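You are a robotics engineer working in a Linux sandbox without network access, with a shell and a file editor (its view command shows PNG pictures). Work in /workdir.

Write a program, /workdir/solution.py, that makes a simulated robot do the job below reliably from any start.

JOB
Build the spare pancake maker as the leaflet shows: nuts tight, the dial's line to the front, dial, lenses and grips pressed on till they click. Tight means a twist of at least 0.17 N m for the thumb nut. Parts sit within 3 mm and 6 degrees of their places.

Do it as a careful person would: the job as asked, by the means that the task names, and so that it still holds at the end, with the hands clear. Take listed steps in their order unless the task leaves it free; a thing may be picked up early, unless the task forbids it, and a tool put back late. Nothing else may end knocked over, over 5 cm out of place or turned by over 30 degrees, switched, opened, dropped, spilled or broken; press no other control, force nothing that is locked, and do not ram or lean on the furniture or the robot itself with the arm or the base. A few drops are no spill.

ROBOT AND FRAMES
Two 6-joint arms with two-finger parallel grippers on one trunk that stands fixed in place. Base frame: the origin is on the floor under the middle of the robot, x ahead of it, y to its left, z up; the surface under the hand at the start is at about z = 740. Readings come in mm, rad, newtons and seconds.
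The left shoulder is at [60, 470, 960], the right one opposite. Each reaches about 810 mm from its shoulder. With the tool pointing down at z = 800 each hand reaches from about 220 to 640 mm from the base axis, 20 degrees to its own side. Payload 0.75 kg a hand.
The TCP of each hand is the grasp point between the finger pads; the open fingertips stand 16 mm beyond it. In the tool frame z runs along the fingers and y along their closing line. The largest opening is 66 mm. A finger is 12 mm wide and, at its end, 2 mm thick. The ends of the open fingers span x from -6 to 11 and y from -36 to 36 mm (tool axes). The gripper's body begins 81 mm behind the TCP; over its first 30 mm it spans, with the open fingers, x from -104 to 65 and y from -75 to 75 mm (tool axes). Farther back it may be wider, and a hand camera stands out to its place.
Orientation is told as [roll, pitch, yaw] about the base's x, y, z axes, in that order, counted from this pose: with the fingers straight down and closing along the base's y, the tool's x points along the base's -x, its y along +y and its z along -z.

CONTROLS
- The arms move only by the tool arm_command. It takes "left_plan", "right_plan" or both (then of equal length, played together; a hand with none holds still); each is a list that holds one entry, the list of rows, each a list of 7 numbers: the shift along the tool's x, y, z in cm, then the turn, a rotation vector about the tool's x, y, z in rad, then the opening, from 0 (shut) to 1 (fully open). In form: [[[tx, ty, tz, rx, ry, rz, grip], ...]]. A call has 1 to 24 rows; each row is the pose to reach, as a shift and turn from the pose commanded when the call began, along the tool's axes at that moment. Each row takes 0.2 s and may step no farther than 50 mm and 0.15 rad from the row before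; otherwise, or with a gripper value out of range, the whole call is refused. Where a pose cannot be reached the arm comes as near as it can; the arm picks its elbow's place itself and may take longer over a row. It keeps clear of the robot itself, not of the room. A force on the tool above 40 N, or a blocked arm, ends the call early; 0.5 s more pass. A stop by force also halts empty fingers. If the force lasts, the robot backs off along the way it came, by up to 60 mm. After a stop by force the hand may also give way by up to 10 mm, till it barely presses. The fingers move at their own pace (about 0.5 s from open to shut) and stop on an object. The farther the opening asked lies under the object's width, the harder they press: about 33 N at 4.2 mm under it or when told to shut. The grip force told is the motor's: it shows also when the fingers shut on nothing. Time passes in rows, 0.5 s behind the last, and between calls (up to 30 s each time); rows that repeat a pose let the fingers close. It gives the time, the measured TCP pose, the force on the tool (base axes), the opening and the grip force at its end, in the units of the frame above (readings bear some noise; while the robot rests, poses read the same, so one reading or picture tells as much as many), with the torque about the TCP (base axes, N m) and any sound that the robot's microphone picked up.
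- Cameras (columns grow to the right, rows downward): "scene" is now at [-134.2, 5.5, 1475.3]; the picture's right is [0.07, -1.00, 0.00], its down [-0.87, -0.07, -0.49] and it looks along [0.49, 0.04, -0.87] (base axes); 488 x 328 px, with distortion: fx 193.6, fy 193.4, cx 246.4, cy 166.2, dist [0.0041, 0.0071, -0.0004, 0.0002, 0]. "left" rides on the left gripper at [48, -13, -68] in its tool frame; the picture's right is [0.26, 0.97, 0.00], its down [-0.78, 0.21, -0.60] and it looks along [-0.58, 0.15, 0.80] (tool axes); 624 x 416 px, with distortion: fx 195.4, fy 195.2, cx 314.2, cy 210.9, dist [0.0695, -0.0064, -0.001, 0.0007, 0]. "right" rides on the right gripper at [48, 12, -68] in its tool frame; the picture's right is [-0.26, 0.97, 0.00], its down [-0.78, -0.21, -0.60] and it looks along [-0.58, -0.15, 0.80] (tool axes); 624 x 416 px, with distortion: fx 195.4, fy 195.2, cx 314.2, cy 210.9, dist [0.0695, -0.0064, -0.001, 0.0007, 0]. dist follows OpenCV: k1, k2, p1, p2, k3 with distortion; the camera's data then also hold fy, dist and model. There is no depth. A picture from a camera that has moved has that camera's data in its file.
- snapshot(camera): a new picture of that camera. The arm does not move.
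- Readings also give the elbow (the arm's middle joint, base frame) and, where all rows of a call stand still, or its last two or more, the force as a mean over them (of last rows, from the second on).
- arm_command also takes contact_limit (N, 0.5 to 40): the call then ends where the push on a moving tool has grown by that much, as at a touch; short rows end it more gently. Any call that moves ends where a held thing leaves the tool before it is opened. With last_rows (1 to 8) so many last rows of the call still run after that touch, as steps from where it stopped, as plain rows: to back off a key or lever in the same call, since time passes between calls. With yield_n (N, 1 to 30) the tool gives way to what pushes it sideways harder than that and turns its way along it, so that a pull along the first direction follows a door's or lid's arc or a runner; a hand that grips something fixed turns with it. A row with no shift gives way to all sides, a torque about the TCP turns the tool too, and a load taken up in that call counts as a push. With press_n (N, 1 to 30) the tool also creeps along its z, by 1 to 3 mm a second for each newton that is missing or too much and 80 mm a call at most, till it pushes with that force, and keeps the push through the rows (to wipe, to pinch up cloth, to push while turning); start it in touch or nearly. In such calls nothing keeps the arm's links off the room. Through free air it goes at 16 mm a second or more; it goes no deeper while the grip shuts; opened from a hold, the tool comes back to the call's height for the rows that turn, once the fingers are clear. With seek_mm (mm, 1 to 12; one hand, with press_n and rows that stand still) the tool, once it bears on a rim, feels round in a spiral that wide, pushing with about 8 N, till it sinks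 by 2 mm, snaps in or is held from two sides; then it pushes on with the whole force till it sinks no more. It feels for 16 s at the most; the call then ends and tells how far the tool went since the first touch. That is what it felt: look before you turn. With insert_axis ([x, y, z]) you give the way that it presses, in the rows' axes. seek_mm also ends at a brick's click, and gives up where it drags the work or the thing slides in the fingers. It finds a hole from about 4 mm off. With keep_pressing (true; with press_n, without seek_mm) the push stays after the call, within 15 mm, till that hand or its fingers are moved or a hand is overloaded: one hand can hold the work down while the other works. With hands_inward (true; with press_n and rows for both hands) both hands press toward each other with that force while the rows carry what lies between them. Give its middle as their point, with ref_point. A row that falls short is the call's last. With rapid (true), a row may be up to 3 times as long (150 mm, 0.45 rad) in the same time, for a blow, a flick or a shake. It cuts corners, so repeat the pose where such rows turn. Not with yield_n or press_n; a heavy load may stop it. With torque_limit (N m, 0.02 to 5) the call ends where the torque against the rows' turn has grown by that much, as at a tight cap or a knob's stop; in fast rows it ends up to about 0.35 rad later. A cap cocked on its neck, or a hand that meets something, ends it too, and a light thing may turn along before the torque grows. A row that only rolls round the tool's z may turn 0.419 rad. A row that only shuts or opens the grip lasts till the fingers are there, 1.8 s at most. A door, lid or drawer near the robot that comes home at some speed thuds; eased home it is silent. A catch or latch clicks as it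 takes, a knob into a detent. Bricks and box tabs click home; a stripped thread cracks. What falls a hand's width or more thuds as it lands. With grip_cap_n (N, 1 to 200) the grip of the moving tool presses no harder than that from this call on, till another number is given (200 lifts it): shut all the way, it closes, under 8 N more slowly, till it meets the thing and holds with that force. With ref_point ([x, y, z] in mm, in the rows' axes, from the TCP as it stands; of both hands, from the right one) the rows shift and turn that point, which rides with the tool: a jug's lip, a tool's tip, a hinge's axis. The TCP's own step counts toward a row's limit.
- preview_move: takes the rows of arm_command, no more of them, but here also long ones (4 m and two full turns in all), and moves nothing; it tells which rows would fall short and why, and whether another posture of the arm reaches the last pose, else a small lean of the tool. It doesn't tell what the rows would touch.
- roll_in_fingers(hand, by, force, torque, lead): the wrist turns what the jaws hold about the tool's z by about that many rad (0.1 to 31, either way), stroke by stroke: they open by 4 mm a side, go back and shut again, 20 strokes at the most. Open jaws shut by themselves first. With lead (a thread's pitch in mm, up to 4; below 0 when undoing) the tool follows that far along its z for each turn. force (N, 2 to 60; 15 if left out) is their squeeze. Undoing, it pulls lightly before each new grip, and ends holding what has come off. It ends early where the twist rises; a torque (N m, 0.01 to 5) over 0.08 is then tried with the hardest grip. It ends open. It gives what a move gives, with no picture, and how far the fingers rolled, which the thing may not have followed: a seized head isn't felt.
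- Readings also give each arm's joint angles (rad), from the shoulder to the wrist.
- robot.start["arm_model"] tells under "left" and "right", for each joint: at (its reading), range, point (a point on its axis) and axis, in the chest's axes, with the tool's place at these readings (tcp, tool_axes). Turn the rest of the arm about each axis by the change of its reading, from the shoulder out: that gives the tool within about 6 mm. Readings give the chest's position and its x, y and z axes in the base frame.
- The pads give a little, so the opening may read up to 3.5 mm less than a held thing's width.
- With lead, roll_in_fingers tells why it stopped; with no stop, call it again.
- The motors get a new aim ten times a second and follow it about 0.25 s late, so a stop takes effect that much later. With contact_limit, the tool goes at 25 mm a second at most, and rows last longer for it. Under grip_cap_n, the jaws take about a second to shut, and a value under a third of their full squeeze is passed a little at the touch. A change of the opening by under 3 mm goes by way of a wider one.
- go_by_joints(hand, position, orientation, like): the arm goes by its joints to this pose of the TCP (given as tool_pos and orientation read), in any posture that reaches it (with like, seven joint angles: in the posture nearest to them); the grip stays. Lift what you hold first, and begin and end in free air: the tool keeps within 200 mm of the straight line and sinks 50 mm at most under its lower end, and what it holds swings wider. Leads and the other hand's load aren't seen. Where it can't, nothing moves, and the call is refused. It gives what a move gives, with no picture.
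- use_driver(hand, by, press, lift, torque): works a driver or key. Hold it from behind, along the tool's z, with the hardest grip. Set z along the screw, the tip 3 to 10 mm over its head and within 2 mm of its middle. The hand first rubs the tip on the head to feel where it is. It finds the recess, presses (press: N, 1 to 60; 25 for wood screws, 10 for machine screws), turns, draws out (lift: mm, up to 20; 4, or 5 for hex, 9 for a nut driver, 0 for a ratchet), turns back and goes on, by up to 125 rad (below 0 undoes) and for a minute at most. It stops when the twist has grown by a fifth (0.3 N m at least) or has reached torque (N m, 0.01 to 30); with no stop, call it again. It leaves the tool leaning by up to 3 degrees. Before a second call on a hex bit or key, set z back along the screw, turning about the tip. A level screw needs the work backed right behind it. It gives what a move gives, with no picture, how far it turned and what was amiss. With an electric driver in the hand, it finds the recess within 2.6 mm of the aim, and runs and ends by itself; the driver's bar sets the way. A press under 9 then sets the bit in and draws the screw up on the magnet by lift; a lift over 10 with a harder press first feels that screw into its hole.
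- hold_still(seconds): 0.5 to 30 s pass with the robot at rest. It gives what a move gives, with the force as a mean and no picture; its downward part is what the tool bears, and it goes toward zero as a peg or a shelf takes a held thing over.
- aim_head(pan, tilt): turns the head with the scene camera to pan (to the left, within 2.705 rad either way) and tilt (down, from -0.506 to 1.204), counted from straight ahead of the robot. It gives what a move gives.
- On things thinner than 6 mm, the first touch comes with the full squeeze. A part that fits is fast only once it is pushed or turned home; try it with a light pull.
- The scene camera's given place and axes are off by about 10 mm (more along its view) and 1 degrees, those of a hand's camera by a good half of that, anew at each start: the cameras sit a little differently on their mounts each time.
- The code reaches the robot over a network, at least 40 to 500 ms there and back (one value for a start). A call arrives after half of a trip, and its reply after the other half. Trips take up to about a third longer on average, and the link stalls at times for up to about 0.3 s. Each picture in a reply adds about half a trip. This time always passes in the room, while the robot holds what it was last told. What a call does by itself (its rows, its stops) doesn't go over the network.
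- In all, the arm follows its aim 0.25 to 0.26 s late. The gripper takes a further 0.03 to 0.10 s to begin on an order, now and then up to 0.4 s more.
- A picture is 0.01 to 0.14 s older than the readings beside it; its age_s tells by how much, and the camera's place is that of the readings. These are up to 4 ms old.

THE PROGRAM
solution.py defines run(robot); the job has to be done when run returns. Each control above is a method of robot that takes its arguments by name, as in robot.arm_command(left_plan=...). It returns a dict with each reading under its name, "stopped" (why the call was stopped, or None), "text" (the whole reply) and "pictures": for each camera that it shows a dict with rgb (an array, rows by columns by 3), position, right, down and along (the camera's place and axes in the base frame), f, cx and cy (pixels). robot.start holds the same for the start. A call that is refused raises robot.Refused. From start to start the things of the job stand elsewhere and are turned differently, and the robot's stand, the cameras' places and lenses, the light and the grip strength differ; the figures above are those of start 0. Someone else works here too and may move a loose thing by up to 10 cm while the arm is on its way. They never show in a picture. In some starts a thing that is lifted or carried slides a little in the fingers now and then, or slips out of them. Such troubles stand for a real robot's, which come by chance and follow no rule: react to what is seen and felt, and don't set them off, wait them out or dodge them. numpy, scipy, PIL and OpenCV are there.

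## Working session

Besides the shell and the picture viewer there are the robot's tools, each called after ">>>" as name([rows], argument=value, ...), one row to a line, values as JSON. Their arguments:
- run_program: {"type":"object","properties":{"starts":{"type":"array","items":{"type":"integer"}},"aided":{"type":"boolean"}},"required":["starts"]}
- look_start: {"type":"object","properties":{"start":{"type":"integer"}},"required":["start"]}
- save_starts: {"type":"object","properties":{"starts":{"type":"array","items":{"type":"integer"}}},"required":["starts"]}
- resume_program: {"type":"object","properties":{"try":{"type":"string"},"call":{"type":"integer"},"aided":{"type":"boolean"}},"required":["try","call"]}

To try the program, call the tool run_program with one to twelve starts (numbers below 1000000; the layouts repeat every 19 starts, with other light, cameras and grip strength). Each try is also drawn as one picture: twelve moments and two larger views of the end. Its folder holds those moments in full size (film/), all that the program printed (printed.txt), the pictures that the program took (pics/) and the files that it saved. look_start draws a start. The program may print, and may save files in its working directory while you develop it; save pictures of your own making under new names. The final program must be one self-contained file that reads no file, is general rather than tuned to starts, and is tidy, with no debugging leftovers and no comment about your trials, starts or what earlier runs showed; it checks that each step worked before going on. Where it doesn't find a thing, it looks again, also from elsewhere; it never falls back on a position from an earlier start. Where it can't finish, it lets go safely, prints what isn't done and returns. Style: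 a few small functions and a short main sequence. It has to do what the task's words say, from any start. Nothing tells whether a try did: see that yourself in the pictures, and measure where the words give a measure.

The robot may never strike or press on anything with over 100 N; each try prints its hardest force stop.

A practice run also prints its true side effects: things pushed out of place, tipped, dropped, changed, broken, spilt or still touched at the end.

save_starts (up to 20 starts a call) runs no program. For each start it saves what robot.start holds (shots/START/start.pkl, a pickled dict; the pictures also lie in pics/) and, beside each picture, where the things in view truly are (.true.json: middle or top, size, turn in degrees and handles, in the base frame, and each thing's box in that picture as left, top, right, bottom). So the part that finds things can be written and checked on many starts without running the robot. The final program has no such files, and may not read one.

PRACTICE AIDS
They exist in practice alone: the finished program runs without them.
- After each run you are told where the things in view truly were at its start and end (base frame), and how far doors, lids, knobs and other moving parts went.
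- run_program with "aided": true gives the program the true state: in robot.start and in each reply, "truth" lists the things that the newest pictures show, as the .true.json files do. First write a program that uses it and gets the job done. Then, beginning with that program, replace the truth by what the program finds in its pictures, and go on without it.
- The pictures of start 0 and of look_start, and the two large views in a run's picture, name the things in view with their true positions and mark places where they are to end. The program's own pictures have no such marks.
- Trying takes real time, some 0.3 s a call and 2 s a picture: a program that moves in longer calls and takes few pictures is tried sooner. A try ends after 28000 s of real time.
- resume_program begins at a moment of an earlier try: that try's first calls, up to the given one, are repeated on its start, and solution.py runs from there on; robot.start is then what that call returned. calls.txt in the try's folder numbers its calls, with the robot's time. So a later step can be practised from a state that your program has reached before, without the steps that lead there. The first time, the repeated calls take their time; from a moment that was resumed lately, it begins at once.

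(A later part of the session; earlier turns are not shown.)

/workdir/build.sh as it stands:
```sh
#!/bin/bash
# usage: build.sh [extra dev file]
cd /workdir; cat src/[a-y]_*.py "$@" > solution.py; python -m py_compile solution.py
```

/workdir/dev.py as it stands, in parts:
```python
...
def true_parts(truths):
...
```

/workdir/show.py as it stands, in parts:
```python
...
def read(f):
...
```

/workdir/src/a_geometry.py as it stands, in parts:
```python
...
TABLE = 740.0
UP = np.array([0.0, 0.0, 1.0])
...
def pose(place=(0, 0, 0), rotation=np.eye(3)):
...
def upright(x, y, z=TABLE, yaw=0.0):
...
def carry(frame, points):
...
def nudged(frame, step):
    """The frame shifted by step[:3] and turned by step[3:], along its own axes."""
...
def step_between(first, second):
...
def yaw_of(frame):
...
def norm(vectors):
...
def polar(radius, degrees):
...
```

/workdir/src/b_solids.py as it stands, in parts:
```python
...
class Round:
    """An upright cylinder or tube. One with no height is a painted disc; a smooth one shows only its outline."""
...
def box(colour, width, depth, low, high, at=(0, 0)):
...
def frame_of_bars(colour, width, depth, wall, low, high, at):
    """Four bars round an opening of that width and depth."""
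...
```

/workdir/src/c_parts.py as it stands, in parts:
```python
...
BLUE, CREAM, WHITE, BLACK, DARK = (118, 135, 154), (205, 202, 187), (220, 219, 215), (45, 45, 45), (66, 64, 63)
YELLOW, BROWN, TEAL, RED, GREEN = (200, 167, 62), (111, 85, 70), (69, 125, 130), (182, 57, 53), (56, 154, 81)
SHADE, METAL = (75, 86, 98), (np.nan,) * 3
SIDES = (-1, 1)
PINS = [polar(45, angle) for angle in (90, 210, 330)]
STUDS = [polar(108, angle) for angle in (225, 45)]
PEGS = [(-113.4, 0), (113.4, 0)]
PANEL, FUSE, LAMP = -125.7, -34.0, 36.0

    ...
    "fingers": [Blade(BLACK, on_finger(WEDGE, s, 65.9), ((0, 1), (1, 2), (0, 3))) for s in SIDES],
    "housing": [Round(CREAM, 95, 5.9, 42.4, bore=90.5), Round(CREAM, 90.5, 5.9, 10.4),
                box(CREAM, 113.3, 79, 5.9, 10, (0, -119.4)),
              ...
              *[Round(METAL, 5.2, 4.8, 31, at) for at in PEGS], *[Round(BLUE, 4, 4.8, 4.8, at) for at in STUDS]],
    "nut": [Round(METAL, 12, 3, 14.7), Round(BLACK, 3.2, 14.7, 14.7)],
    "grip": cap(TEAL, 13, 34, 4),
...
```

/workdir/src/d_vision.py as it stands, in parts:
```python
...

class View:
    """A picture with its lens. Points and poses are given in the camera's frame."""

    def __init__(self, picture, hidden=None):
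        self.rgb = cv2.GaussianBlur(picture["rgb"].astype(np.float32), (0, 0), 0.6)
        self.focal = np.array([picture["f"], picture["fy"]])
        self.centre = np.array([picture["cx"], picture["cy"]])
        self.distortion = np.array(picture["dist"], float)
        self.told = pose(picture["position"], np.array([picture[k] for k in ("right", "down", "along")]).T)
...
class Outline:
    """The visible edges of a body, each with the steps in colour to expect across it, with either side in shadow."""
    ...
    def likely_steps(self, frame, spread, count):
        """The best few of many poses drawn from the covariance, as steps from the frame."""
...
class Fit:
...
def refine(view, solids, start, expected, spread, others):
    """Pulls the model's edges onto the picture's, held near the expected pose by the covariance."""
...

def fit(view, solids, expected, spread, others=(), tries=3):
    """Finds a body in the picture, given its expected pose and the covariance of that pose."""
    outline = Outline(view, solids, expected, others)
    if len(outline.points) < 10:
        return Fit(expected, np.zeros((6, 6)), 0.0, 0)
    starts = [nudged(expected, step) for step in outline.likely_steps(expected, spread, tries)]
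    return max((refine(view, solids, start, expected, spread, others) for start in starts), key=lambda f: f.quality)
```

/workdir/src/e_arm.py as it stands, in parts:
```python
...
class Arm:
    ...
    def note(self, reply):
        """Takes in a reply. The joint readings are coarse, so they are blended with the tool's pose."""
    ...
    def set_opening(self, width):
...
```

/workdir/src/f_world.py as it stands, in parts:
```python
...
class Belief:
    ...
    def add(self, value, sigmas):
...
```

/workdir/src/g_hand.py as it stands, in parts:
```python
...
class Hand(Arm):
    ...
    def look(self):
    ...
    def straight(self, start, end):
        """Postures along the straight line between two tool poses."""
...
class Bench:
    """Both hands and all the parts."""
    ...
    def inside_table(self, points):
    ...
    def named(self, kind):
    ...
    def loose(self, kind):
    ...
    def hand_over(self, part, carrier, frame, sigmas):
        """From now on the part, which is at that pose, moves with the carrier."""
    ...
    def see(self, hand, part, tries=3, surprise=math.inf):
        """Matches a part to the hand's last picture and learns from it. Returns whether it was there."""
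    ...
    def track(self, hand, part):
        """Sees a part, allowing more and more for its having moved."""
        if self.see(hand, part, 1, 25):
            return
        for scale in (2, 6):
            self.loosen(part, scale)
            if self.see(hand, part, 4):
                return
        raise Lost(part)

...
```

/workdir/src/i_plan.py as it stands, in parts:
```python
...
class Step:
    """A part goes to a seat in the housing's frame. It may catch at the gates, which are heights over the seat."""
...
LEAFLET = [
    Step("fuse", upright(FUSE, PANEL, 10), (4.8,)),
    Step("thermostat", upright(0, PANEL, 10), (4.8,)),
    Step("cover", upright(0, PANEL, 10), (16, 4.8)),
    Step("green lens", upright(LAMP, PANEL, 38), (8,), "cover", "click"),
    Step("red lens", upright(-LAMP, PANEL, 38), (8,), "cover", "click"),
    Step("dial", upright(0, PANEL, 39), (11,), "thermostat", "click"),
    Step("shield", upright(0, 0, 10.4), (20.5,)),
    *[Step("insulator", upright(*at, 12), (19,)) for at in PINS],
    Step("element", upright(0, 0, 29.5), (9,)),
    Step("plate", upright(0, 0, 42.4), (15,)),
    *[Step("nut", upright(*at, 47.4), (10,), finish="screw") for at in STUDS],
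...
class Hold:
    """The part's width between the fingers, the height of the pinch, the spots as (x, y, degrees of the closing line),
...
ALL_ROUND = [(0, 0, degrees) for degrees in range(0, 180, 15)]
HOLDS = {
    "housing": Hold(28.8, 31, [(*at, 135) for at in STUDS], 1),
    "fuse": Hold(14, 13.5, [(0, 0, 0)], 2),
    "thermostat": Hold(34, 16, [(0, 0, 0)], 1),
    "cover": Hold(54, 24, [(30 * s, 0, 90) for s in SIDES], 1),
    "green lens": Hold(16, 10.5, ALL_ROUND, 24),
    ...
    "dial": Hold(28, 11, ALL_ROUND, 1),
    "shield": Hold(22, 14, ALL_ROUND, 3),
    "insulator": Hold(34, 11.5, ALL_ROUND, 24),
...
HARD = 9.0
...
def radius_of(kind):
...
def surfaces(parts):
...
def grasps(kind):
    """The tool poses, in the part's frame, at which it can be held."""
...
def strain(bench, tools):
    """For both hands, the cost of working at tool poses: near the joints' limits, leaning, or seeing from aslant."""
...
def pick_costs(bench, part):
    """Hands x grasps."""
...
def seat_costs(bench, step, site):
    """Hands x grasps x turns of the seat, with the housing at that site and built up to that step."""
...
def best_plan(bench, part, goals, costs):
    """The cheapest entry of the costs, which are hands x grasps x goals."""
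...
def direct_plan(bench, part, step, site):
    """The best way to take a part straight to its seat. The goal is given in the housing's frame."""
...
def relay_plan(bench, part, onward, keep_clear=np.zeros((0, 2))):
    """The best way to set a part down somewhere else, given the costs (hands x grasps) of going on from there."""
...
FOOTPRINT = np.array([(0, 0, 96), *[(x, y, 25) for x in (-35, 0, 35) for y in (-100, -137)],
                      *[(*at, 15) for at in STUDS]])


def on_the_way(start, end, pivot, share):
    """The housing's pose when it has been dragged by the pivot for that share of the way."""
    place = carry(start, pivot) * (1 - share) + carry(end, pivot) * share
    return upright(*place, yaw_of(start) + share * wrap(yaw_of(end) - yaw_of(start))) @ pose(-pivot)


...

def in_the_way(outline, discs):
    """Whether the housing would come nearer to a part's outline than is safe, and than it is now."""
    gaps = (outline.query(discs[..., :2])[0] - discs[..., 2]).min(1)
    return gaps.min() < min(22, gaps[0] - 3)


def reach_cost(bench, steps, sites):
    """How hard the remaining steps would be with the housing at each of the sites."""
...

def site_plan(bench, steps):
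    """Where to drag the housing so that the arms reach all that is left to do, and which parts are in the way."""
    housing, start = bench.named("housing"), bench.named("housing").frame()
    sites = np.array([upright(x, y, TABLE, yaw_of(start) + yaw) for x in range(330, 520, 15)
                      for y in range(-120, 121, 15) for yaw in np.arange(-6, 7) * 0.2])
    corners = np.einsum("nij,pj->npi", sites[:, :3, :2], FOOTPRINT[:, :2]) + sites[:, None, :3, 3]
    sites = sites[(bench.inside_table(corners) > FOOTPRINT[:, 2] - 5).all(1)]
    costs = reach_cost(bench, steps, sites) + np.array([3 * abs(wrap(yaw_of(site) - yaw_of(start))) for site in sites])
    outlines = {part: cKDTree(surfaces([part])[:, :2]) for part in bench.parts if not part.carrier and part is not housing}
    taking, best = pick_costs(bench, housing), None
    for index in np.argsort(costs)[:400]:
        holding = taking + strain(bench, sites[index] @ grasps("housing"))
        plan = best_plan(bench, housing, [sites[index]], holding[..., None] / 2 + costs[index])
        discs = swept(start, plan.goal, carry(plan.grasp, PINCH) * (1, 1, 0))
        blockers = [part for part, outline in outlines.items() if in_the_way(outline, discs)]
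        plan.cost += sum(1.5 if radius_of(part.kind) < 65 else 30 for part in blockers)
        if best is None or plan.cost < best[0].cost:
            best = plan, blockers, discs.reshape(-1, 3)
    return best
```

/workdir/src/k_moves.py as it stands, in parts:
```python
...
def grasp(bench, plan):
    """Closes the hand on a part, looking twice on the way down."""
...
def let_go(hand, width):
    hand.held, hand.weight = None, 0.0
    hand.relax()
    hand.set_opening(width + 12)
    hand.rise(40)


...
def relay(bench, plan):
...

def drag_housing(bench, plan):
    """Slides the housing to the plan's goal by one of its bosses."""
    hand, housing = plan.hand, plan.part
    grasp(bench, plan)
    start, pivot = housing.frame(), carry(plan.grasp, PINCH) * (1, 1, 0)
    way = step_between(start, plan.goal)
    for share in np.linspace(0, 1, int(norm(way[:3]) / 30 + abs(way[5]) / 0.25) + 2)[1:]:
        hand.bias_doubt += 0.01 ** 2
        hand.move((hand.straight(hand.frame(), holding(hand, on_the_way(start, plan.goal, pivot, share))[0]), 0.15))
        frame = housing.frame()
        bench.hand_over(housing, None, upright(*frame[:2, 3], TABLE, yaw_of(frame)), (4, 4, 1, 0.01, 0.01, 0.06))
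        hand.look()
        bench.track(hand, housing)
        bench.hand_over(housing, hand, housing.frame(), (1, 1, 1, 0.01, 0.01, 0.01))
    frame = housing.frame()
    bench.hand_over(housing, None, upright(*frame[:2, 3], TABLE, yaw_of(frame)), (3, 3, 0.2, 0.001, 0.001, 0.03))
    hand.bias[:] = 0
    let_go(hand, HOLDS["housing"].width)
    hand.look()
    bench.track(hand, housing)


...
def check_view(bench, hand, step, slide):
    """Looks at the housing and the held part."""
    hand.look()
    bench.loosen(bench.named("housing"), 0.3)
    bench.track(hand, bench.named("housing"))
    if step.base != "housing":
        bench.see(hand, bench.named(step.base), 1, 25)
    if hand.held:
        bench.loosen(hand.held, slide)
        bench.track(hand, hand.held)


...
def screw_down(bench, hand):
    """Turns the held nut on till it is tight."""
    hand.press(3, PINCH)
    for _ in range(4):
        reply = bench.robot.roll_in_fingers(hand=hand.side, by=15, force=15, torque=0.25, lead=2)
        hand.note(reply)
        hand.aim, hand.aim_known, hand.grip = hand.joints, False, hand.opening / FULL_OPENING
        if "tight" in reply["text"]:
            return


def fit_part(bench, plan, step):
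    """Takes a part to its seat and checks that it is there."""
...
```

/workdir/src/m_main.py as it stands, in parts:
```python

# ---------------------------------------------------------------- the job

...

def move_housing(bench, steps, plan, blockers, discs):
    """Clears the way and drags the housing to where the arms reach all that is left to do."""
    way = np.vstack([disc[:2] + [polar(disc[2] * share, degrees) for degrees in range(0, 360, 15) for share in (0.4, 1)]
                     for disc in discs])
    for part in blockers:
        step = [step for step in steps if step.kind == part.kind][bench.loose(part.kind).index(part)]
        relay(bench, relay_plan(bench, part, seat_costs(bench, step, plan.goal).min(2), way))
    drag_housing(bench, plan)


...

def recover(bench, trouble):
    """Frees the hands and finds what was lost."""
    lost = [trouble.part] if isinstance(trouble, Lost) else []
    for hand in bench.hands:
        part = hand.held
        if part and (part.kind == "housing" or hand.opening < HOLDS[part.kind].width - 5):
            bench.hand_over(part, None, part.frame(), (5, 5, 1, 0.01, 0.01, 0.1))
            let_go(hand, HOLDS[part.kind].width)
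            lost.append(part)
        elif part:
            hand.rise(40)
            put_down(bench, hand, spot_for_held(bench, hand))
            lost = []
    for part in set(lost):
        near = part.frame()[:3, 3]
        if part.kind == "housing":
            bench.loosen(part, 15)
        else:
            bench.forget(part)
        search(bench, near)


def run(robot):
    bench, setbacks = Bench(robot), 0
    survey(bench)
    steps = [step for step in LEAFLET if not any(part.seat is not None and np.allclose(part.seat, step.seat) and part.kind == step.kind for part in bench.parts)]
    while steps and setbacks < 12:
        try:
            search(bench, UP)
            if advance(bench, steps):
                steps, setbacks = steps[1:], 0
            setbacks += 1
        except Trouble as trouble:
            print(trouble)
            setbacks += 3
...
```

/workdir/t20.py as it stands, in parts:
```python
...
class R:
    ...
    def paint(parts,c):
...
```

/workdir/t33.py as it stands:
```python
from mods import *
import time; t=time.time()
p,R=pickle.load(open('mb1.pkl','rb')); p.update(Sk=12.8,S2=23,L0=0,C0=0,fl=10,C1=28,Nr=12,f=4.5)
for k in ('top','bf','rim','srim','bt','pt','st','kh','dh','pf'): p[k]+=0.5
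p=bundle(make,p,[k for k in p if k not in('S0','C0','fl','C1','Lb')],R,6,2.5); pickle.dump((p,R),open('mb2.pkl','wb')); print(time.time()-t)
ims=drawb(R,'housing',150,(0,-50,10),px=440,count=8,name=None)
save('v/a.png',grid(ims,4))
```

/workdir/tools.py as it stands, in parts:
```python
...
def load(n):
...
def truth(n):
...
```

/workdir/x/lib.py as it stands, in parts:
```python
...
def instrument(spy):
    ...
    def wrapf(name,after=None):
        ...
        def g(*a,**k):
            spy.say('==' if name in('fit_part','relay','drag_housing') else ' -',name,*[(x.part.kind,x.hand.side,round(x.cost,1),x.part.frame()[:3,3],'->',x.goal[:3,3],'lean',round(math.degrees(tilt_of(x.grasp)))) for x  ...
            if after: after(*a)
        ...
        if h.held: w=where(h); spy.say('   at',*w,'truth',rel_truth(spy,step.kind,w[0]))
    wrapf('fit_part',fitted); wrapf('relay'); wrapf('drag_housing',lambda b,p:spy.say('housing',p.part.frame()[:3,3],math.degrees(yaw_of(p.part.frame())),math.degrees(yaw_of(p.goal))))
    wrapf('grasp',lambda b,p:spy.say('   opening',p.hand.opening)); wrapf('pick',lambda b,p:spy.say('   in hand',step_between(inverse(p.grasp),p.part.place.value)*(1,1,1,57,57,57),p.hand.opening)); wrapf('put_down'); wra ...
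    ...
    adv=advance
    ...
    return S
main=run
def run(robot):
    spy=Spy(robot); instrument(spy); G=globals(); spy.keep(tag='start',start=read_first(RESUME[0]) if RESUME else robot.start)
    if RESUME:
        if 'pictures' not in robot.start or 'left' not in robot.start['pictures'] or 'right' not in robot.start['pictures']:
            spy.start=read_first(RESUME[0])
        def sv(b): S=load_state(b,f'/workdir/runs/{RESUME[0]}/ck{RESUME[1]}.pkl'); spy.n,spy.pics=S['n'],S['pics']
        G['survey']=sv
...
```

View /workdir/v/a.png

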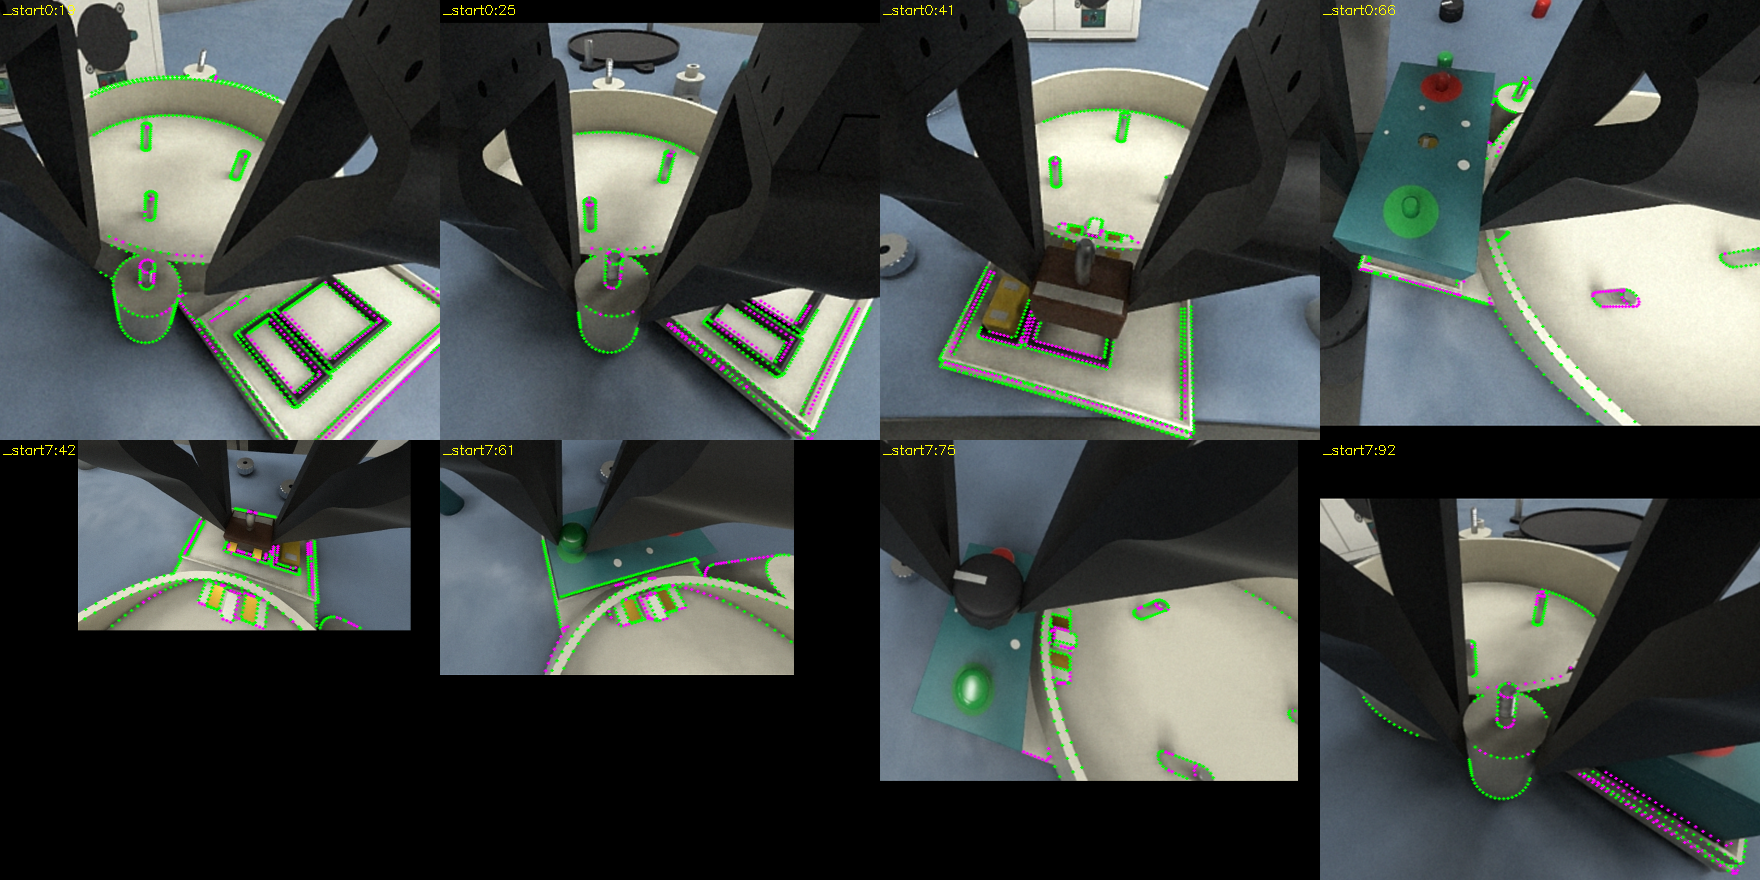

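```bash
cd /workdir; export OMP_NUM_THREADS=1; rm -rf src_old3; cp -r src src_old5; python - <<'E'
import re
def sub(f,a,b,n=1):
    s=open(f).read(); assert a in s,(f,a); open(f,'w').write(s.replace(a,b) if n==0 else s.replace(a,b,n))
def between(f,a,b,new):
    s=open(f).read(); i=s.index(a); j=s.index(b,i) if b else len(s); open(f,'w').write(s[:i]+new+s[j:])
open('ed.py','w').write('''def sub(f,a,b,n=1):
    f='src/'+f if '/' not in f else f; s=open(f).read(); assert a in s,(f,a); open(f,'w').write(s.replace(a,b) if n==0 else s.replace(a,b,n))
def between(f,a,b,new):
    f='src/'+f if '/' not in f else f; s=open(f).read(); i=s.index(a); j=s.index(b,i) if b else len(s); open(f,'w').write(s[:i]+new+s[j:])
''')
f='src/c_parts.py'
sub(f,"SHADE, METAL = (75, 86, 98), (np.nan,) * 3","DIM_CREAM, DIM_BLUE, METAL = (168, 165, 152), (75, 86, 98), (np.nan,) * 3")
sub(f,"-125.7, -34.0","-126.0, -34.0")
between(f,'    "housing": [','    "insulator"','''    "housing": [Round(CREAM, 95.1, 4, 42.1, bore=91), Round(DIM_CREAM, 91, 4, 10),
                box(CREAM, 114.4, 79, 8, 10, (0, -119.3)),
                *frame_of_bars(CREAM, 107.1, 54.8, 3.25, 10, 14.9, (0, PANEL)),
                *frame_of_bars(BLACK, 35.25, 25.2, 3, 10, 14.8, (0, PANEL)),
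                *frame_of_bars(BLACK, 15.25, 27.2, 3, 10, 14.8, (FUSE, PANEL)),
                *[Round(CREAM, 14.5, 3.2, 42.1, at) for at in STUDS], *[Round(METAL, 2.9, 42.1, 57, at) for at in STUDS],
                *[Round(METAL, 3.4, 10, 30.7, at) for at in PINS],
                box(CREAM, 41.2, 11.7, 10, 31, (0, -81.9)), box(CREAM, 6.2, 11.7, 31, 40.1, (0, -81.9)),
                *[box(YELLOW, 8, 11.7, 31, 31, (11 * s, -81.9)) for s in SIDES]],
    "fuse": [box(YELLOW, 13.45, 25, 0.2, 16), *[box(METAL, 8.2, 4.2, 16, 16.1, (0, 8 * s)) for s in SIDES]],
    "thermostat": [box(BROWN, 33.4, 22.4, -0.4, 20.3), box(WHITE, 30.35, 5.4, 20.3, 20.3, (0, -8.4)),
                   Round(METAL, 2.7, 20.3, 38.8), *[box(YELLOW, 5.8, 6.6, 13.3, 14.3, (9 * s, 15.2)) for s in SIDES]],
    "cover": [box(TEAL, 105.7, 53.6, 0, 28), Round(BLACK, 4.65, 28, 28),
              *[Round(colour, radius, 28, top, (LAMP * s, 0)) for s, colour in zip(SIDES, (RED, GREEN))
                for radius, top in ((11, 28), (3.4, 37.8))],
              *[Round(WHITE, radius, 28, 28, polar(20.55, angle))
                for angle, radius in ((270, 1), (200, 1.5), (130, 2), (60, 2.5))]],
    "green lens": [Round(GREEN, 7.75, 0.3, 14, smooth=True)],
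    "red lens": [Round(RED, 7.75, 0.3, 14, smooth=True)],
    "dial": [Round(BLACK, 13.8, -0.3, 16.3), box(WHITE, 3.6, 12.8, 16.3, 16.3, (0, -7.4))],
    "shield": [Round(METAL, 72.3, 0, 11.3, bore=70.6), Round(METAL, 70.6, 0, 2.3), Round(METAL, 12.75, 2.3, 24),
               *[Round(DIM_BLUE, 4.3, 2.3, 2.3, at) for at in PINS]],
''')
sub(f,'[Round(METAL, 12, 3, 14.7), Round(BLACK, 3.2, 14.7, 14.7)]','[Round(METAL, 12.15, 4.6, 15.1), Round(BLACK, 3.15, 15.1, 15.1)]')
f='src/i_plan.py'
sub(f,'Hold(22, 14, ALL_ROUND, 3)','Hold(26, 14, ALL_ROUND, 3)')
sub(f,'Hold(54, 24,','Hold(54, 25,'); sub(f,'Hold(34, 16, [','Hold(34, 15.5, [')
sub(f,'Step("shield", upright(0, 0, 10.4), (20.5,))','Step("shield", upright(0, 0, 10), (20.5,))')
sub(f,'upright(0, 0, 42.4), (15,)','upright(0, 0, 42), (15,)'); sub(f,'47.4','47',0); sub(f,'(16, 4.8)','(14, 4.8)')
between(f,'def on_the_way','def in_the_way','''def trails(start, pivot):
    """Ways for the housing, as it trails when it is dragged by the pivot along arcs: ways x stages x poses."""
    first, lever = carry(start, pivot)[:2], FRICTION_CENTRE - complex(*pivot[:2])
    ends, bulges = np.array(list(itertools.product([complex(x, y) - complex(*first) for x in range(220, 620, 18)
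                                                    for y in range(-260, 261, 18)], np.arange(-2, 3) * 0.6j))).T
    shares = np.linspace(0, 1, 9)
    paths = complex(*first) + ends[:, None] * shares * (1 + bulges[:, None] * (1 - shares))
    yaws = np.full(paths.shape, yaw_of(start))
    for k, shift in enumerate(np.diff(paths).T):
        yaws[:, k + 1] = yaws[:, k] - (shift * np.conj(lever * np.exp(1j * yaws[:, k]))).imag / (abs(lever) ** 2 + 85 ** 2)
    ways = np.tile(upright(0, 0), (*paths.shape, 1, 1))
    ways[..., :3, :3] = Rotation.from_rotvec(yaws.reshape(-1, 1) * UP).as_matrix().reshape(*paths.shape, 3, 3)
    ways[..., 0, 3], ways[..., 1, 3] = paths.real, paths.imag
    return ways @ pose(-pivot)


def covered(ways):
    """The discs (x, y, radius) that the housing covers at many poses."""
    centres = np.einsum("...ij,pj->...pi", ways[..., :2, :2], FOOTPRINT[:, :2]) + ways[..., None, :2, 3]
    return np.concatenate([centres, 0 * centres[..., :1] + FOOTPRINT[:, 2:]], -1)


''')
sub(f,'''                      *[(*at, 15) for at in STUDS]])
''','''                      *[(*at, 15) for at in STUDS]])
FRICTION_CENTRE = -20j
''')
between(f,'def site_plan',None,'''def site_plan(bench, steps):
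    """The way to drag the housing so that the arms reach all that is left to do, and the parts that are in that way."""
    housing, best = bench.named("housing"), None
    outlines = {part: cKDTree(surfaces([part])[:, :2]) for part in bench.parts if not part.carrier and part is not housing}
    for boss in STUDS:
        ways = trails(housing.frame(), np.array([*boss, 0]))
        discs = covered(ways)
        margins = (bench.inside_table(discs) - discs[..., 2]).min(2)
        ways = ways[margins.min(1) >= np.minimum(margins[:, 0], -5)]
        costs = reach_cost(bench, steps, ways[:, -1]) + norm(np.diff(ways[..., :2, 3], axis=1)).sum(1) / 150
        taking = pick_costs(bench, housing) + 1e9 * (norm(grasps("housing")[:, :2, 3] - boss) > 20)
        for index in np.argsort(costs)[:250]:
            holding = taking + strain(bench, ways[index, 2::3, None] @ grasps("housing")).max(1)
            plan = best_plan(bench, housing, [ways[index]], holding[..., None] / 2 + costs[index])
            blockers = [part for part, outline in outlines.items() if in_the_way(outline, covered(plan.goal))]
            plan.cost += sum(1.5 if radius_of(part.kind) < 65 else 30 for part in blockers)
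            if best is None or plan.cost < best[0].cost:
                best = plan, blockers
    return best
''')
f='src/k_moves.py'
between(f,'def drag_housing','# ------','''def drag_housing(bench, plan):
    """Slides the housing along the plan's way by one of its bosses."""
    hand, housing = plan.hand, plan.part
    grasp(bench, plan)
    for frame in [*plan.goal[1:], plan.goal[-1]]:
        hand.bias_doubt += 0.01 ** 2
        hand.move((hand.straight(hand.frame(), frame @ plan.grasp), 0.15))
    frame = housing.frame()
    bench.hand_over(housing, None, upright(*frame[:2, 3], TABLE, yaw_of(frame)), (6, 6, 0.2, 0.001, 0.001, 0.07))
    hand.bias[:] = 0
    let_go(hand, HOLDS["housing"].width)
    hand.look()
    bench.track(hand, housing)


''')
f='src/m_main.py'
between(f,'def move_housing','def recover','''def move_housing(bench, steps, plan, blockers):
    """Clears the way and drags the housing to where the arms reach all that is left to do."""
    way = np.vstack([disc[:2] + [polar(disc[2] * share, degrees) for degrees in range(0, 360, 15) for share in (0.4, 1)]
                     for disc in covered(plan.goal).reshape(-1, 3)])
    for part in blockers:
        step = [step for step in steps if step.kind == part.kind][bench.loose(part.kind).index(part)]
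        relay(bench, relay_plan(bench, part, seat_costs(bench, step, plan.goal[-1]).min(2), way))
    drag_housing(bench, plan)


def better_site(bench, steps):
    """A plan for moving the housing if that is needed now. The hot plate will hide the bosses that it is moved by."""
    if bench.loose("plate"):
        plan, blockers = site_plan(bench, steps)
        for step in steps if steps[0].kind == "plate" else steps[:1]:
            here, there = (seat_costs(bench, step, site).min() for site in plan.goal[[0, -1]])
            if here > there + 1.2:
                return plan, blockers


def advance(bench, steps):
    """Does what the first of the steps needs next. Returns whether that step is done."""
    step, site, move = steps[0], bench.named("housing").frame(), better_site(bench, steps)
    if move:
        move_housing(bench, steps, *move)
        return False
    plan = min((direct_plan(bench, part, step, site) for part in bench.loose(step.kind)), key=lambda p: p.cost)
    if plan.cost > HARD:
        onward = seat_costs(bench, step, site).min(2)
        relay(bench, min((relay_plan(bench, part, onward) for part in bench.loose(step.kind)), key=lambda p: p.cost))
        return False
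    fit_part(bench, plan, step)
    return True


''')
f='src/d_vision.py'
between(f,'def fit(view',None,'''def fit(view, solids, expected, spread, others=(), tries=3):
    """Finds a body in the picture, given its expected pose and the covariance of that pose.
    It is sought a little more widely than that, so that a wrong belief does not confirm itself."""
    outline, wide = Outline(view, solids, expected, others), spread + np.diag(np.square(LEEWAY))
    if len(outline.points) < 10:
        return Fit(expected, np.zeros((6, 6)), 0.0, 0)
    fits = [refine(view, solids, nudged(expected, step), expected, wide, others)
            for step in outline.likely_steps(expected, wide, tries)]
    best = max(fits, key=lambda found: found.quality)
    pull = (best.information + np.linalg.inv(wide)) @ step_between(expected, best.frame)
    best.frame = nudged(expected, np.linalg.solve(best.information + np.linalg.inv(spread), pull))
    return best

''')
sub(f,'class View:','LEEWAY = (0.9, 0.9, 0.5, 0.002, 0.002, 0.004)\n\n\nclass View:')
sub('src/g_hand.py','if self.see(hand, part, 1, 25):','if self.see(hand, part, 3, 25):')
sub('src/k_moves.py','bench.see(hand, bench.named(step.base), 1, 25)','bench.see(hand, bench.named(step.base), 2, 25)')
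sub('x/lib.py',"'->',x.goal[:3,3],","'->',x.goal.reshape(-1,4,4)[-1][:3,3],")
sub('x/lib.py',"math.degrees(yaw_of(p.goal))","p.goal[-1][:3,3],math.degrees(yaw_of(p.goal[0])),math.degrees(yaw_of(p.goal[-1]))")
E
cat t20.py
```

```text
from dev import *
import time
class R:
    def __init__(s,n): s.start=load(n)
EDGE=[235,205,240,238,245,255,258,250,235,278,205,275,245,243,250,280,295,298,205]
ims=[]
for n in (range(19) if len(sys.argv)<2 else map(int,sys.argv[1:])):
    b=Bench(R(n)); b.inside_table=lambda p:p[...,0]-EDGE[n]
    for k,F in true_parts(truth(n)):
        b.add(k,F,[1]*6)
        if k=='element': b.add('rest',shifted(F,-20*UP),[1]*6)
    if len(b.loose('grip'))<2: b.add('grip',upright(330,-300),[1]*6)
    if len(b.parts)<18: print(n,'incomplete',len(b.parts)); 
    H=b.named('housing'); out=[]; t=time.time(); moved=False
    im=np.full((283,467,3),255,np.uint8); P=lambda p:np.c_[(750-p[:,1])/3,(950-p[:,0])/3].astype(int)
    def paint(parts,c):
        q=P(surfaces(parts)); im[q[:,1].clip(0,282),q[:,0].clip(0,466)]=c
    paint(b.parts,(190,190,190))
    for i,st in enumerate(LEAFLET):
        if not b.loose(st.kind): continue
        steps=[s for s in LEAFLET[i:] if b.loose(s.kind)]
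        for it in range(5):
            sc=seat_costs(b,st,H.frame())
            plan=min((direct_plan(b,p,st,H.frame()) for p in b.loose(st.kind)),key=lambda p:p.cost)
            if sc.min()>2.6 and not moved:
                pl,bl,discs=site_plan(b,steps); moved=True
                out.append(f'\n   MOVE {H.frame()[:2,3].round()} {math.degrees(yaw_of(H.frame())):.0f} -> {pl.goal[:2,3]} {math.degrees(yaw_of(pl.goal)):.0f} c={pl.cost:.1f} {pl.hand.side} clear {[p.kind for p in bl]}')
                kc=np.vstack([d[:2]+[polar(d[2]*r,a) for a in range(0,360,15) for r in (0,.5,1)] for d in discs])
                for p in bl:
                    s=[s for s in steps if s.kind==p.kind]; s=s[[q for q in b.loose(p.kind)].index(p)]
                    r=relay_plan(b,p,seat_costs(b,s,pl.goal).min(2),kc); p.place.value=r.goal; out.append(f'clr:{r.cost:.1f}')
                H.place.value=pl.goal; paint([H],(255,160,160)); paint(bl,(0,0,255)); out.append('\n   ')
            elif plan.cost>HARD:
                r=min((relay_plan(b,p,sc.min(2)) for p in b.loose(st.kind)),key=lambda p:p.cost); r.part.place.value=r.goal; out.append(f'RELAY({st.kind} {r.cost:.1f} z{r.goal[2,3]:.0f})'); paint([r.part],(0,180,0))
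            else: break
        out.append(f'{st.kind[:3]}:{plan.hand.side[0]}{min(plan.cost,99):.1f}/{min(sc.min(),99):.1f}')
        plan.part.seat=plan.goal; plan.part.carrier=H; plan.part.place.value=plan.goal
    print(n,' '.join(out),f'{time.time()-t:.0f}s',flush=True)
    cv2.line(im,(0,(950-EDGE[n])//3),(466,(950-EDGE[n])//3),(0,0,0)); cv2.putText(im,str(n),(5,20),0,0.7,(0,0,0),2); ims.append(im)
save('v/a.png',grid(ims,4))
```

```bash
cd /workdir; export OMP_NUM_THREADS=1; python - <<'E'
s=open('t20.py').read()
a=s.index("            if sc.min()>2.6"); b=s.index("                for p in bl:")
s=s[:a]+'''            mv=better_site(b,steps)
            if mv:
                pl,bl=mv; discs=covered(pl.goal).reshape(-1,3); way=pl.goal; pl.goal=way[-1]
                out.append(f'\\n   MOVE {H.frame()[:2,3].round()} {math.degrees(yaw_of(H.frame())):.0f} -> {pl.goal[:2,3].round()} {math.degrees(yaw_of(pl.goal)):.0f} c={pl.cost:.1f} {pl.hand.side} clear {[p.kind for p in bl]}')
                kc=np.vstack([d[:2]+[polar(d[2]*r,a) for a in range(0,360,15) for r in (0,.5,1)] for d in discs]); paint([H],(255,220,220))
'''+s[b:]
s=s.replace("out.append(f'{st.kind[:3]}:{plan.hand.side[0]}{min(plan.cost,99):.1f}/{min(sc.min(),99):.1f}')","out.append(f'{st.kind[:2]}{min(plan.cost,99):.0f}')").replace("out.append('\\n   ')","pass").replace("out.append(f'clr:{r.cost:.1f}')","out.append(f'{r.cost:.0f}')").replace("f'RELAY({st.kind} {r.cost:.1f} z{r.goal[2,3]:.0f})'","f'R({min(r.cost,99):.0f}{\"^\"*int(r.goal[2,3]>750)})'").replace("[p.kind for p in bl]","' '.join(p.kind[:3] for p in bl)").replace("' '.join(p.kind[:3] for p in bl)}')","\" \".join(p.kind[:3] for p in bl)}')")
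open('t20.py','w').write(s)
E
cat > x/e7.py <<'E'
def tweak(spy,G):
    rec=G['recover']; n=[0]
    def rec3(b,t):
        n[0]+=1
        if n[0]>3: raise SystemError('too many troubles')
        rec(b,t)
    G['recover']=rec3
    G['FIRST']=6
E
python - <<'E'
from ed import *
between('m_main.py','    steps = [step for step in LEAFLET if not any(','    while steps','    steps = to_do(bench)\n')
sub('m_main.py','def run(robot):','''def to_do(bench):
    return [step for step in LEAFLET if not any(part.seat is step.seat for part in bench.parts)]


def run(robot):''')
sub('x/lib.py','main=run\n','''main=run
FIRST=0
def to_do(bench):
    for p in bench.parts:
        if p.seat is not None: p.seat=min([s.seat for s in LEAFLET if s.kind==p.kind],key=lambda s:norm(s[:3,3]-p.seat[:3,3]))
    return [step for step in LEAFLET[FIRST:] if not any(part.seat is step.seat for part in bench.parts)]
''')
E
./build.sh x/lib.py x/e7.py; (timeout 560 python t20.py 0 2 3 7 8 11 16 2>&1 | cut -c1-250)
```

```text
Traceback (most recent call last):
  File "/workdir/t20.py", line 33, in <module>
    H.place.value=pl.goal; paint([H],(255,160,160)); paint(bl,(0,0,255)); pass
                                                     ~~~~~^^^^^^^^^^^^^^
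  File "/workdir/t20.py", line 17, in paint
    q=P(surfaces(parts)); im[q[:,1].clip(0,282),q[:,0].clip(0,466)]=c
        ~~~~~~~~^^^^^^^
  File "<string>", line 976, in surfaces
ValueError: need at least one array to concatenate
```

```bash
cd /workdir; export OMP_NUM_THREADS=1; sed -i 's/^        q=P(surfaces(parts));/        if not parts: return\n        q=P(surfaces(parts));/' t20.py; (timeout 560 python t20.py 0 2 3 7 8 11 16 2>&1 | cut -c1-250)
```

```text
0 
   MOVE [540. -14.] -80 -> [396.  53.] -60 c=34.1 left clear ins nut 5 4 fu4 th3 R(20) R(20) R(20) R(20) R(20) co99 gr3 re3 di2 sh2 in7 in6 in4 el3 
   MOVE [396.  53.] -60 -> [327. 120.] 35 c=5.3 left clear  pl3 nu2 R(4) nu2 gr1 R(4) gr2 15s
2 fu4 th4 R(11) R(11) R(11) R(11) R(11) co10 gr4 re3 di2 
   MOVE [535.  15.] -98 -> [339.   7.] -5 c=12.8 left clear ins nut nut 6 4 20 sh3 in4 in2 in3 el3 pl3 nu2 nu2 gr1 gr3 12s
3 fu5 th4 R(12) R(11) R(11) R(11) R(11) co10 gr3 re3 di2 sh3 
   MOVE [451.  39.] -178 -> [333. -39.] -173 c=15.0 left clear ins nut gri nut 4 3 4 5 in2 in2 in2 el3 pl1 nu2 nu2 gr2 gr1 14s
7 fu5 th5 R(12) R(12) R(11) R(11) R(11) co10 gr6 re3 di3 
   MOVE [532. -22.] -94 -> [370. -13.] -18 c=23.1 left clear nut gri nut 4 3 20 sh3 in4 in3 in7 el3 
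   MOVE [370. -13.] -18 -> [341. -12.] -0 c=6.0 left clear  pl1 nu2 nu2 gr1 gr3 13s
8 
   MOVE [525.  45.] -2 -> [362.  31.] -34 c=30.1 right clear ins red gre nut gri nut 5 4 6 4 5 20 fu5 th5 R(12) R(12) R(12) R(12) R(12) co10 gr3 re3 di3 sh2 in2 in3 in3 el3 pl3 nu2 R(5^) nu3 gr3 gr3 13s
11 
   MOVE [501. -40.] 93 -> [369. 132.] 90 c=19.5 left clear the fus red gre nut 5 7 5 5 4 fu5 th3 R(11) R(11) R(11) R(11) R(11) co10 gr3 re3 di2 sh4 in2 in7 R(7) in6 el4 pl2 nu2 R(3) nu2 gr2 R(4) gr2 16s
16 fu5 th4 R(12) R(11) R(11) R(11) R(11) co10 
   MOVE [595.  60.] -88 -> [411.  66.] -24 c=40.8 left clear ins ins gre gri nut 4 6 8 5 6 gr6 re3 di4 sh3 in2 in5 in6 el4 
   MOVE [411.  66.] -24 -> [386. 112.] 18 c=7.2 left clear  pl2 nu2 R(21) R(19) R(19) R(19) R(19) nu99 gr2 R(6^) gr1 18s
```

```bash
cd /workdir; export OMP_NUM_THREADS=1; python - <<'E'
from ed import *
f='i_plan.py'
sub(f,'Hold(28.8, 31, [(*at, 135) for at in STUDS], 1)','Hold(4.5, 32, [(*polar(93, degrees), degrees) for degrees in (*range(-60, 21, 20), *range(70, 201, 26))], 1)')
sub(f,'range(220, 620, 18)\n                                                    for y in range(-260, 261, 18)], np.arange(-2, 3) * 0.6j','range(220, 620, 20)\n                                                    for y in range(-260, 261, 20)], (-0.5j, 0, 0.5j)')
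between(f,'    for boss in STUDS:','            plan = best_plan(bench, housing','''    taking = pick_costs(bench, housing)
    for pivot in np.array(HOLDS["housing"].spots) * (1, 1, 0):
        there = norm(grasps("housing")[:, :2, 3] - pivot[:2]) < 15
        if taking[:, there].min() > 2 * HARD:
            continue
        ways = trails(housing.frame(), pivot)
        discs = covered(ways[:, ::4])
        margins = (bench.inside_table(discs) - discs[..., 2]).min(2)
        ways = ways[margins.min(1) >= np.minimum(margins[:, 0], -5)]
        costs = reach_cost(bench, steps, ways[:, -1]) + norm(np.diff(ways[..., :2, :], axis=1) * (100, 0, 0, 1)).sum((1, 2)) / 200
        for index in np.argsort(costs)[:60]:
            holding = np.full(taking.shape, np.inf)
            holding[:, there] = taking[:, there] + strain(bench, ways[index, 2::3, None] @ grasps("housing")[there]).max(1)
''')
sub(f,'if taking[:, there].min() > 2 * HARD:','if taking[:, there].min() > max(2 * HARD, taking.min()):')
between('m_main.py','def better_site','def advance','''def better_site(bench, steps):
    """A plan for moving the housing if that is needed now. The hot plate will cover the wall that it is moved by."""
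    pressing = steps if steps[0].kind == "plate" else steps[:1]
    here = np.array([seat_costs(bench, step, bench.named("housing").frame()).min() for step in pressing])
    if bench.loose("plate") and here.max() > 2.6:
        plan, blockers = site_plan(bench, steps)
        if max(here - [seat_costs(bench, step, plan.goal[-1]).min() for step in pressing]) > 1.2:
            return plan, blockers


''')
sub('k_moves.py','by one of its bosses','by its wall')
E
cat > t35.py <<'E'
from dev import *
class R:
    def __init__(s,n): s.start=load(n)
b=Bench(R(2))
for k,F in true_parts(truth(2)): b.add(k,F,[1]*6)
H=b.named('housing').frame(); st=LEAFLET[2]
for h in (22,24,25,26):
    HOLDS['cover'].height=h; grasps.cache_clear()
    print(h,seat_costs(b,st,H).min(),pick_costs(b,b.named('cover')).min(),strain(b,H@st.seat@grasps('cover')).min(),direct_plan(b,b.named('cover'),st,H).cost)
E
python t35.py; grep "fit_part ('cover" runs/018*/trace.txt | cut -c1-140
```

```text
22 3.087190649673165 0.9161102861174398 0.7252044527330698 4.01264376100316
24 6.365208033648301 0.8990334407637978 0.7209391021917914 8.333312924623751
25 8.365139493778688 0.8909811661047113 0.7188649457440562 9.9877779716665
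26 9.103171316311267 0.8832282091615457 0.7168285501545543 10.215280615906465
runs/018_start0/trace.txt:[134 p43 241s] == fit_part ('cover', 'left', np.float64(8.5), array([311.5, 363.9, 741. ]), '->', array([   0. , -
runs/018_start0/trace.txt:[229 p62 376s] == fit_part ('cover', 'left', np.float64(8.3), array([315.2, 375.2, 740. ]), '->', array([   0. , -
runs/018_start2/trace.txt:[96 p26 210s] == fit_part ('cover', 'left', np.float64(8.7), array([318.5, 283.2, 741. ]), '->', array([   0. , -1
runs/018_start2/trace.txt:[100 p28 221s] == fit_part ('cover', 'left', np.float64(8.5), array([380.4, 283.6, 740. ]), '->', array([   0. , -
runs/018_start2/trace.txt:[198 p47 396s] == fit_part ('cover', 'left', np.float64(8.4), array([416.7, 224.1, 740. ]), '->', array([   0. , -
runs/018_start7/trace.txt:[154 p49 351s] == fit_part ('cover', 'left', np.float64(8.8), array([391.1, 272.9, 740.1]), '->', array([   0. , -
```

```bash
cd /workdir; export OMP_NUM_THREADS=1; python - <<'E'
from ed import *
sub('i_plan.py','Hold(54, 25, [(30 * s, 0, 90)','Hold(54, 24, [(43 * s, 0, 90)')
sub('k_moves.py','hand.set_opening(width + 12)','hand.set_opening(width + 8)')
E
python t35.py;  (timeout 560 python t20.py 0 2 3 7 8 11 16 2>&1 | cut -c1-250)
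```

```text
22 2.2789761379217888 0.9058381130070008 0.6893330987931502 3.1974489287909713
24 1.983978088698294 0.8895599143701852 0.6858154895551762 2.886038692037399
25 2.061384288087088 0.8818706659933867 0.6840996464481954 2.9556946703297697
26 2.0059127257009175 0.874459027754246 0.6824116258954135 2.8927541029553905
0 
   MOVE [540. -14.] -80 -> [364.  21.] -145 c=10.1 right clear ins gre nut 4 4 4 fu4 th3 co3 gr3 re3 di2 sh2 in3 in5 in2 el3 pl3 nu2 nu2 gr8 gr1 5s
2 fu4 th4 co3 gr4 re3 di2 
   MOVE [535.  15.] -98 -> [333.  -1.] 179 c=12.4 right clear nut gri nut 4 4 3 sh3 in2 in3 in2 el3 pl2 nu2 nu2 gr3 gr1 5s
3 fu5 th4 co3 gr3 re3 di2 sh3 
   MOVE [451.  39.] -178 -> [351. -63.] 114 c=10.1 right clear ins gri nut 5 3 3 in2 in2 in2 el3 pl1 nu2 nu2 gr1 gr2 4s
7 fu5 th5 co4 gr6 re3 di3 
   MOVE [532. -22.] -94 -> [344.   1.] -165 c=10.9 right clear nut gri nut 3 5 3 sh3 in2 in4 in7 el3 pl1 nu2 nu2 gr4 gr1 4s
8 R(10) fu5 R(9) 
   MOVE [525.  45.] -2 -> [353.  68.] -15 c=21.2 left clear the ins red gre nut gri nut 6 5 4 6 4 5 20 th4 co3 gr3 re3 di3 sh2 in2 in4 in5 el3 pl3 nu2 R(4^) nu2 gr3 gr4 6s
11 
   MOVE [501. -40.] 93 -> [368.  16.] 177 c=20.2 left clear the ins red gre nut nut 5 5 4 5 4 4 fu4 th3 co3 gr3 re3 di2 sh4 in2 in5 in3 el4 pl2 nu2 nu2 gr4 gr1 4s
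16 fu5 th4 co3 
   MOVE [595.  60.] -88 -> [421. 135.] -149 c=18.5 left clear ins red gre 5 4 5 gr3 re3 di2 sh3 in2 in8 R(9) in6 el4 pl3 nu3 R(5) nu2 gr4 gr3 4s
```

```bash
cd /workdir; export OMP_NUM_THREADS=1; python - <<'E'
from ed import *
sub('i_plan.py','(100, 0, 0, 1)','(400, 0, 0, 1)')
sub('k_moves.py','''        hand.note(reply)
        hand.aim, hand.aim_known, hand.grip''','''        hand.note(reply)
        print(reply["text"][-400:])
        hand.aim, hand.aim_known, hand.grip''')
sub('k_moves.py','''        print(reply["text"][-400:])
''','')
E
./build.sh x/lib.py x/e7.py; (timeout 560 python t20.py 0 3 7 10 2>&1 | cut -c1-250)
```

```text
0 
   MOVE [540. -14.] -80 -> [393.  -2.] -121 c=11.1 right clear ins nut 4 4 fu4 th3 co3 gr3 re3 di2 sh3 in3 in5 in2 el3 pl3 nu2 nu2 R(4^) gr2 gr1 6s
3 fu5 th4 co3 gr3 re3 di2 sh3 
   MOVE [451.  39.] -178 -> [351. -63.] 114 c=12.1 right clear ins gri nut 5 3 3 in2 in2 in2 el3 pl1 nu2 nu2 gr1 gr2 4s
7 fu5 th5 co4 gr6 re3 di3 
   MOVE [532. -22.] -94 -> [371.  -1.] -153 c=12.8 right clear nut nut 3 3 sh3 in3 in5 in7 el3 pl1 nu2 nu2 gr4 gr1 4s
10 fu4 th3 co3 gr3 re3 di2 sh4 
   MOVE [497.  35.] -91 -> [365. -43.] -97 c=10.1 right clear ins nut nut 4 3 3 in2 in3 in6 el3 pl1 nu2 nu2 gr3 gr1 5s
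```

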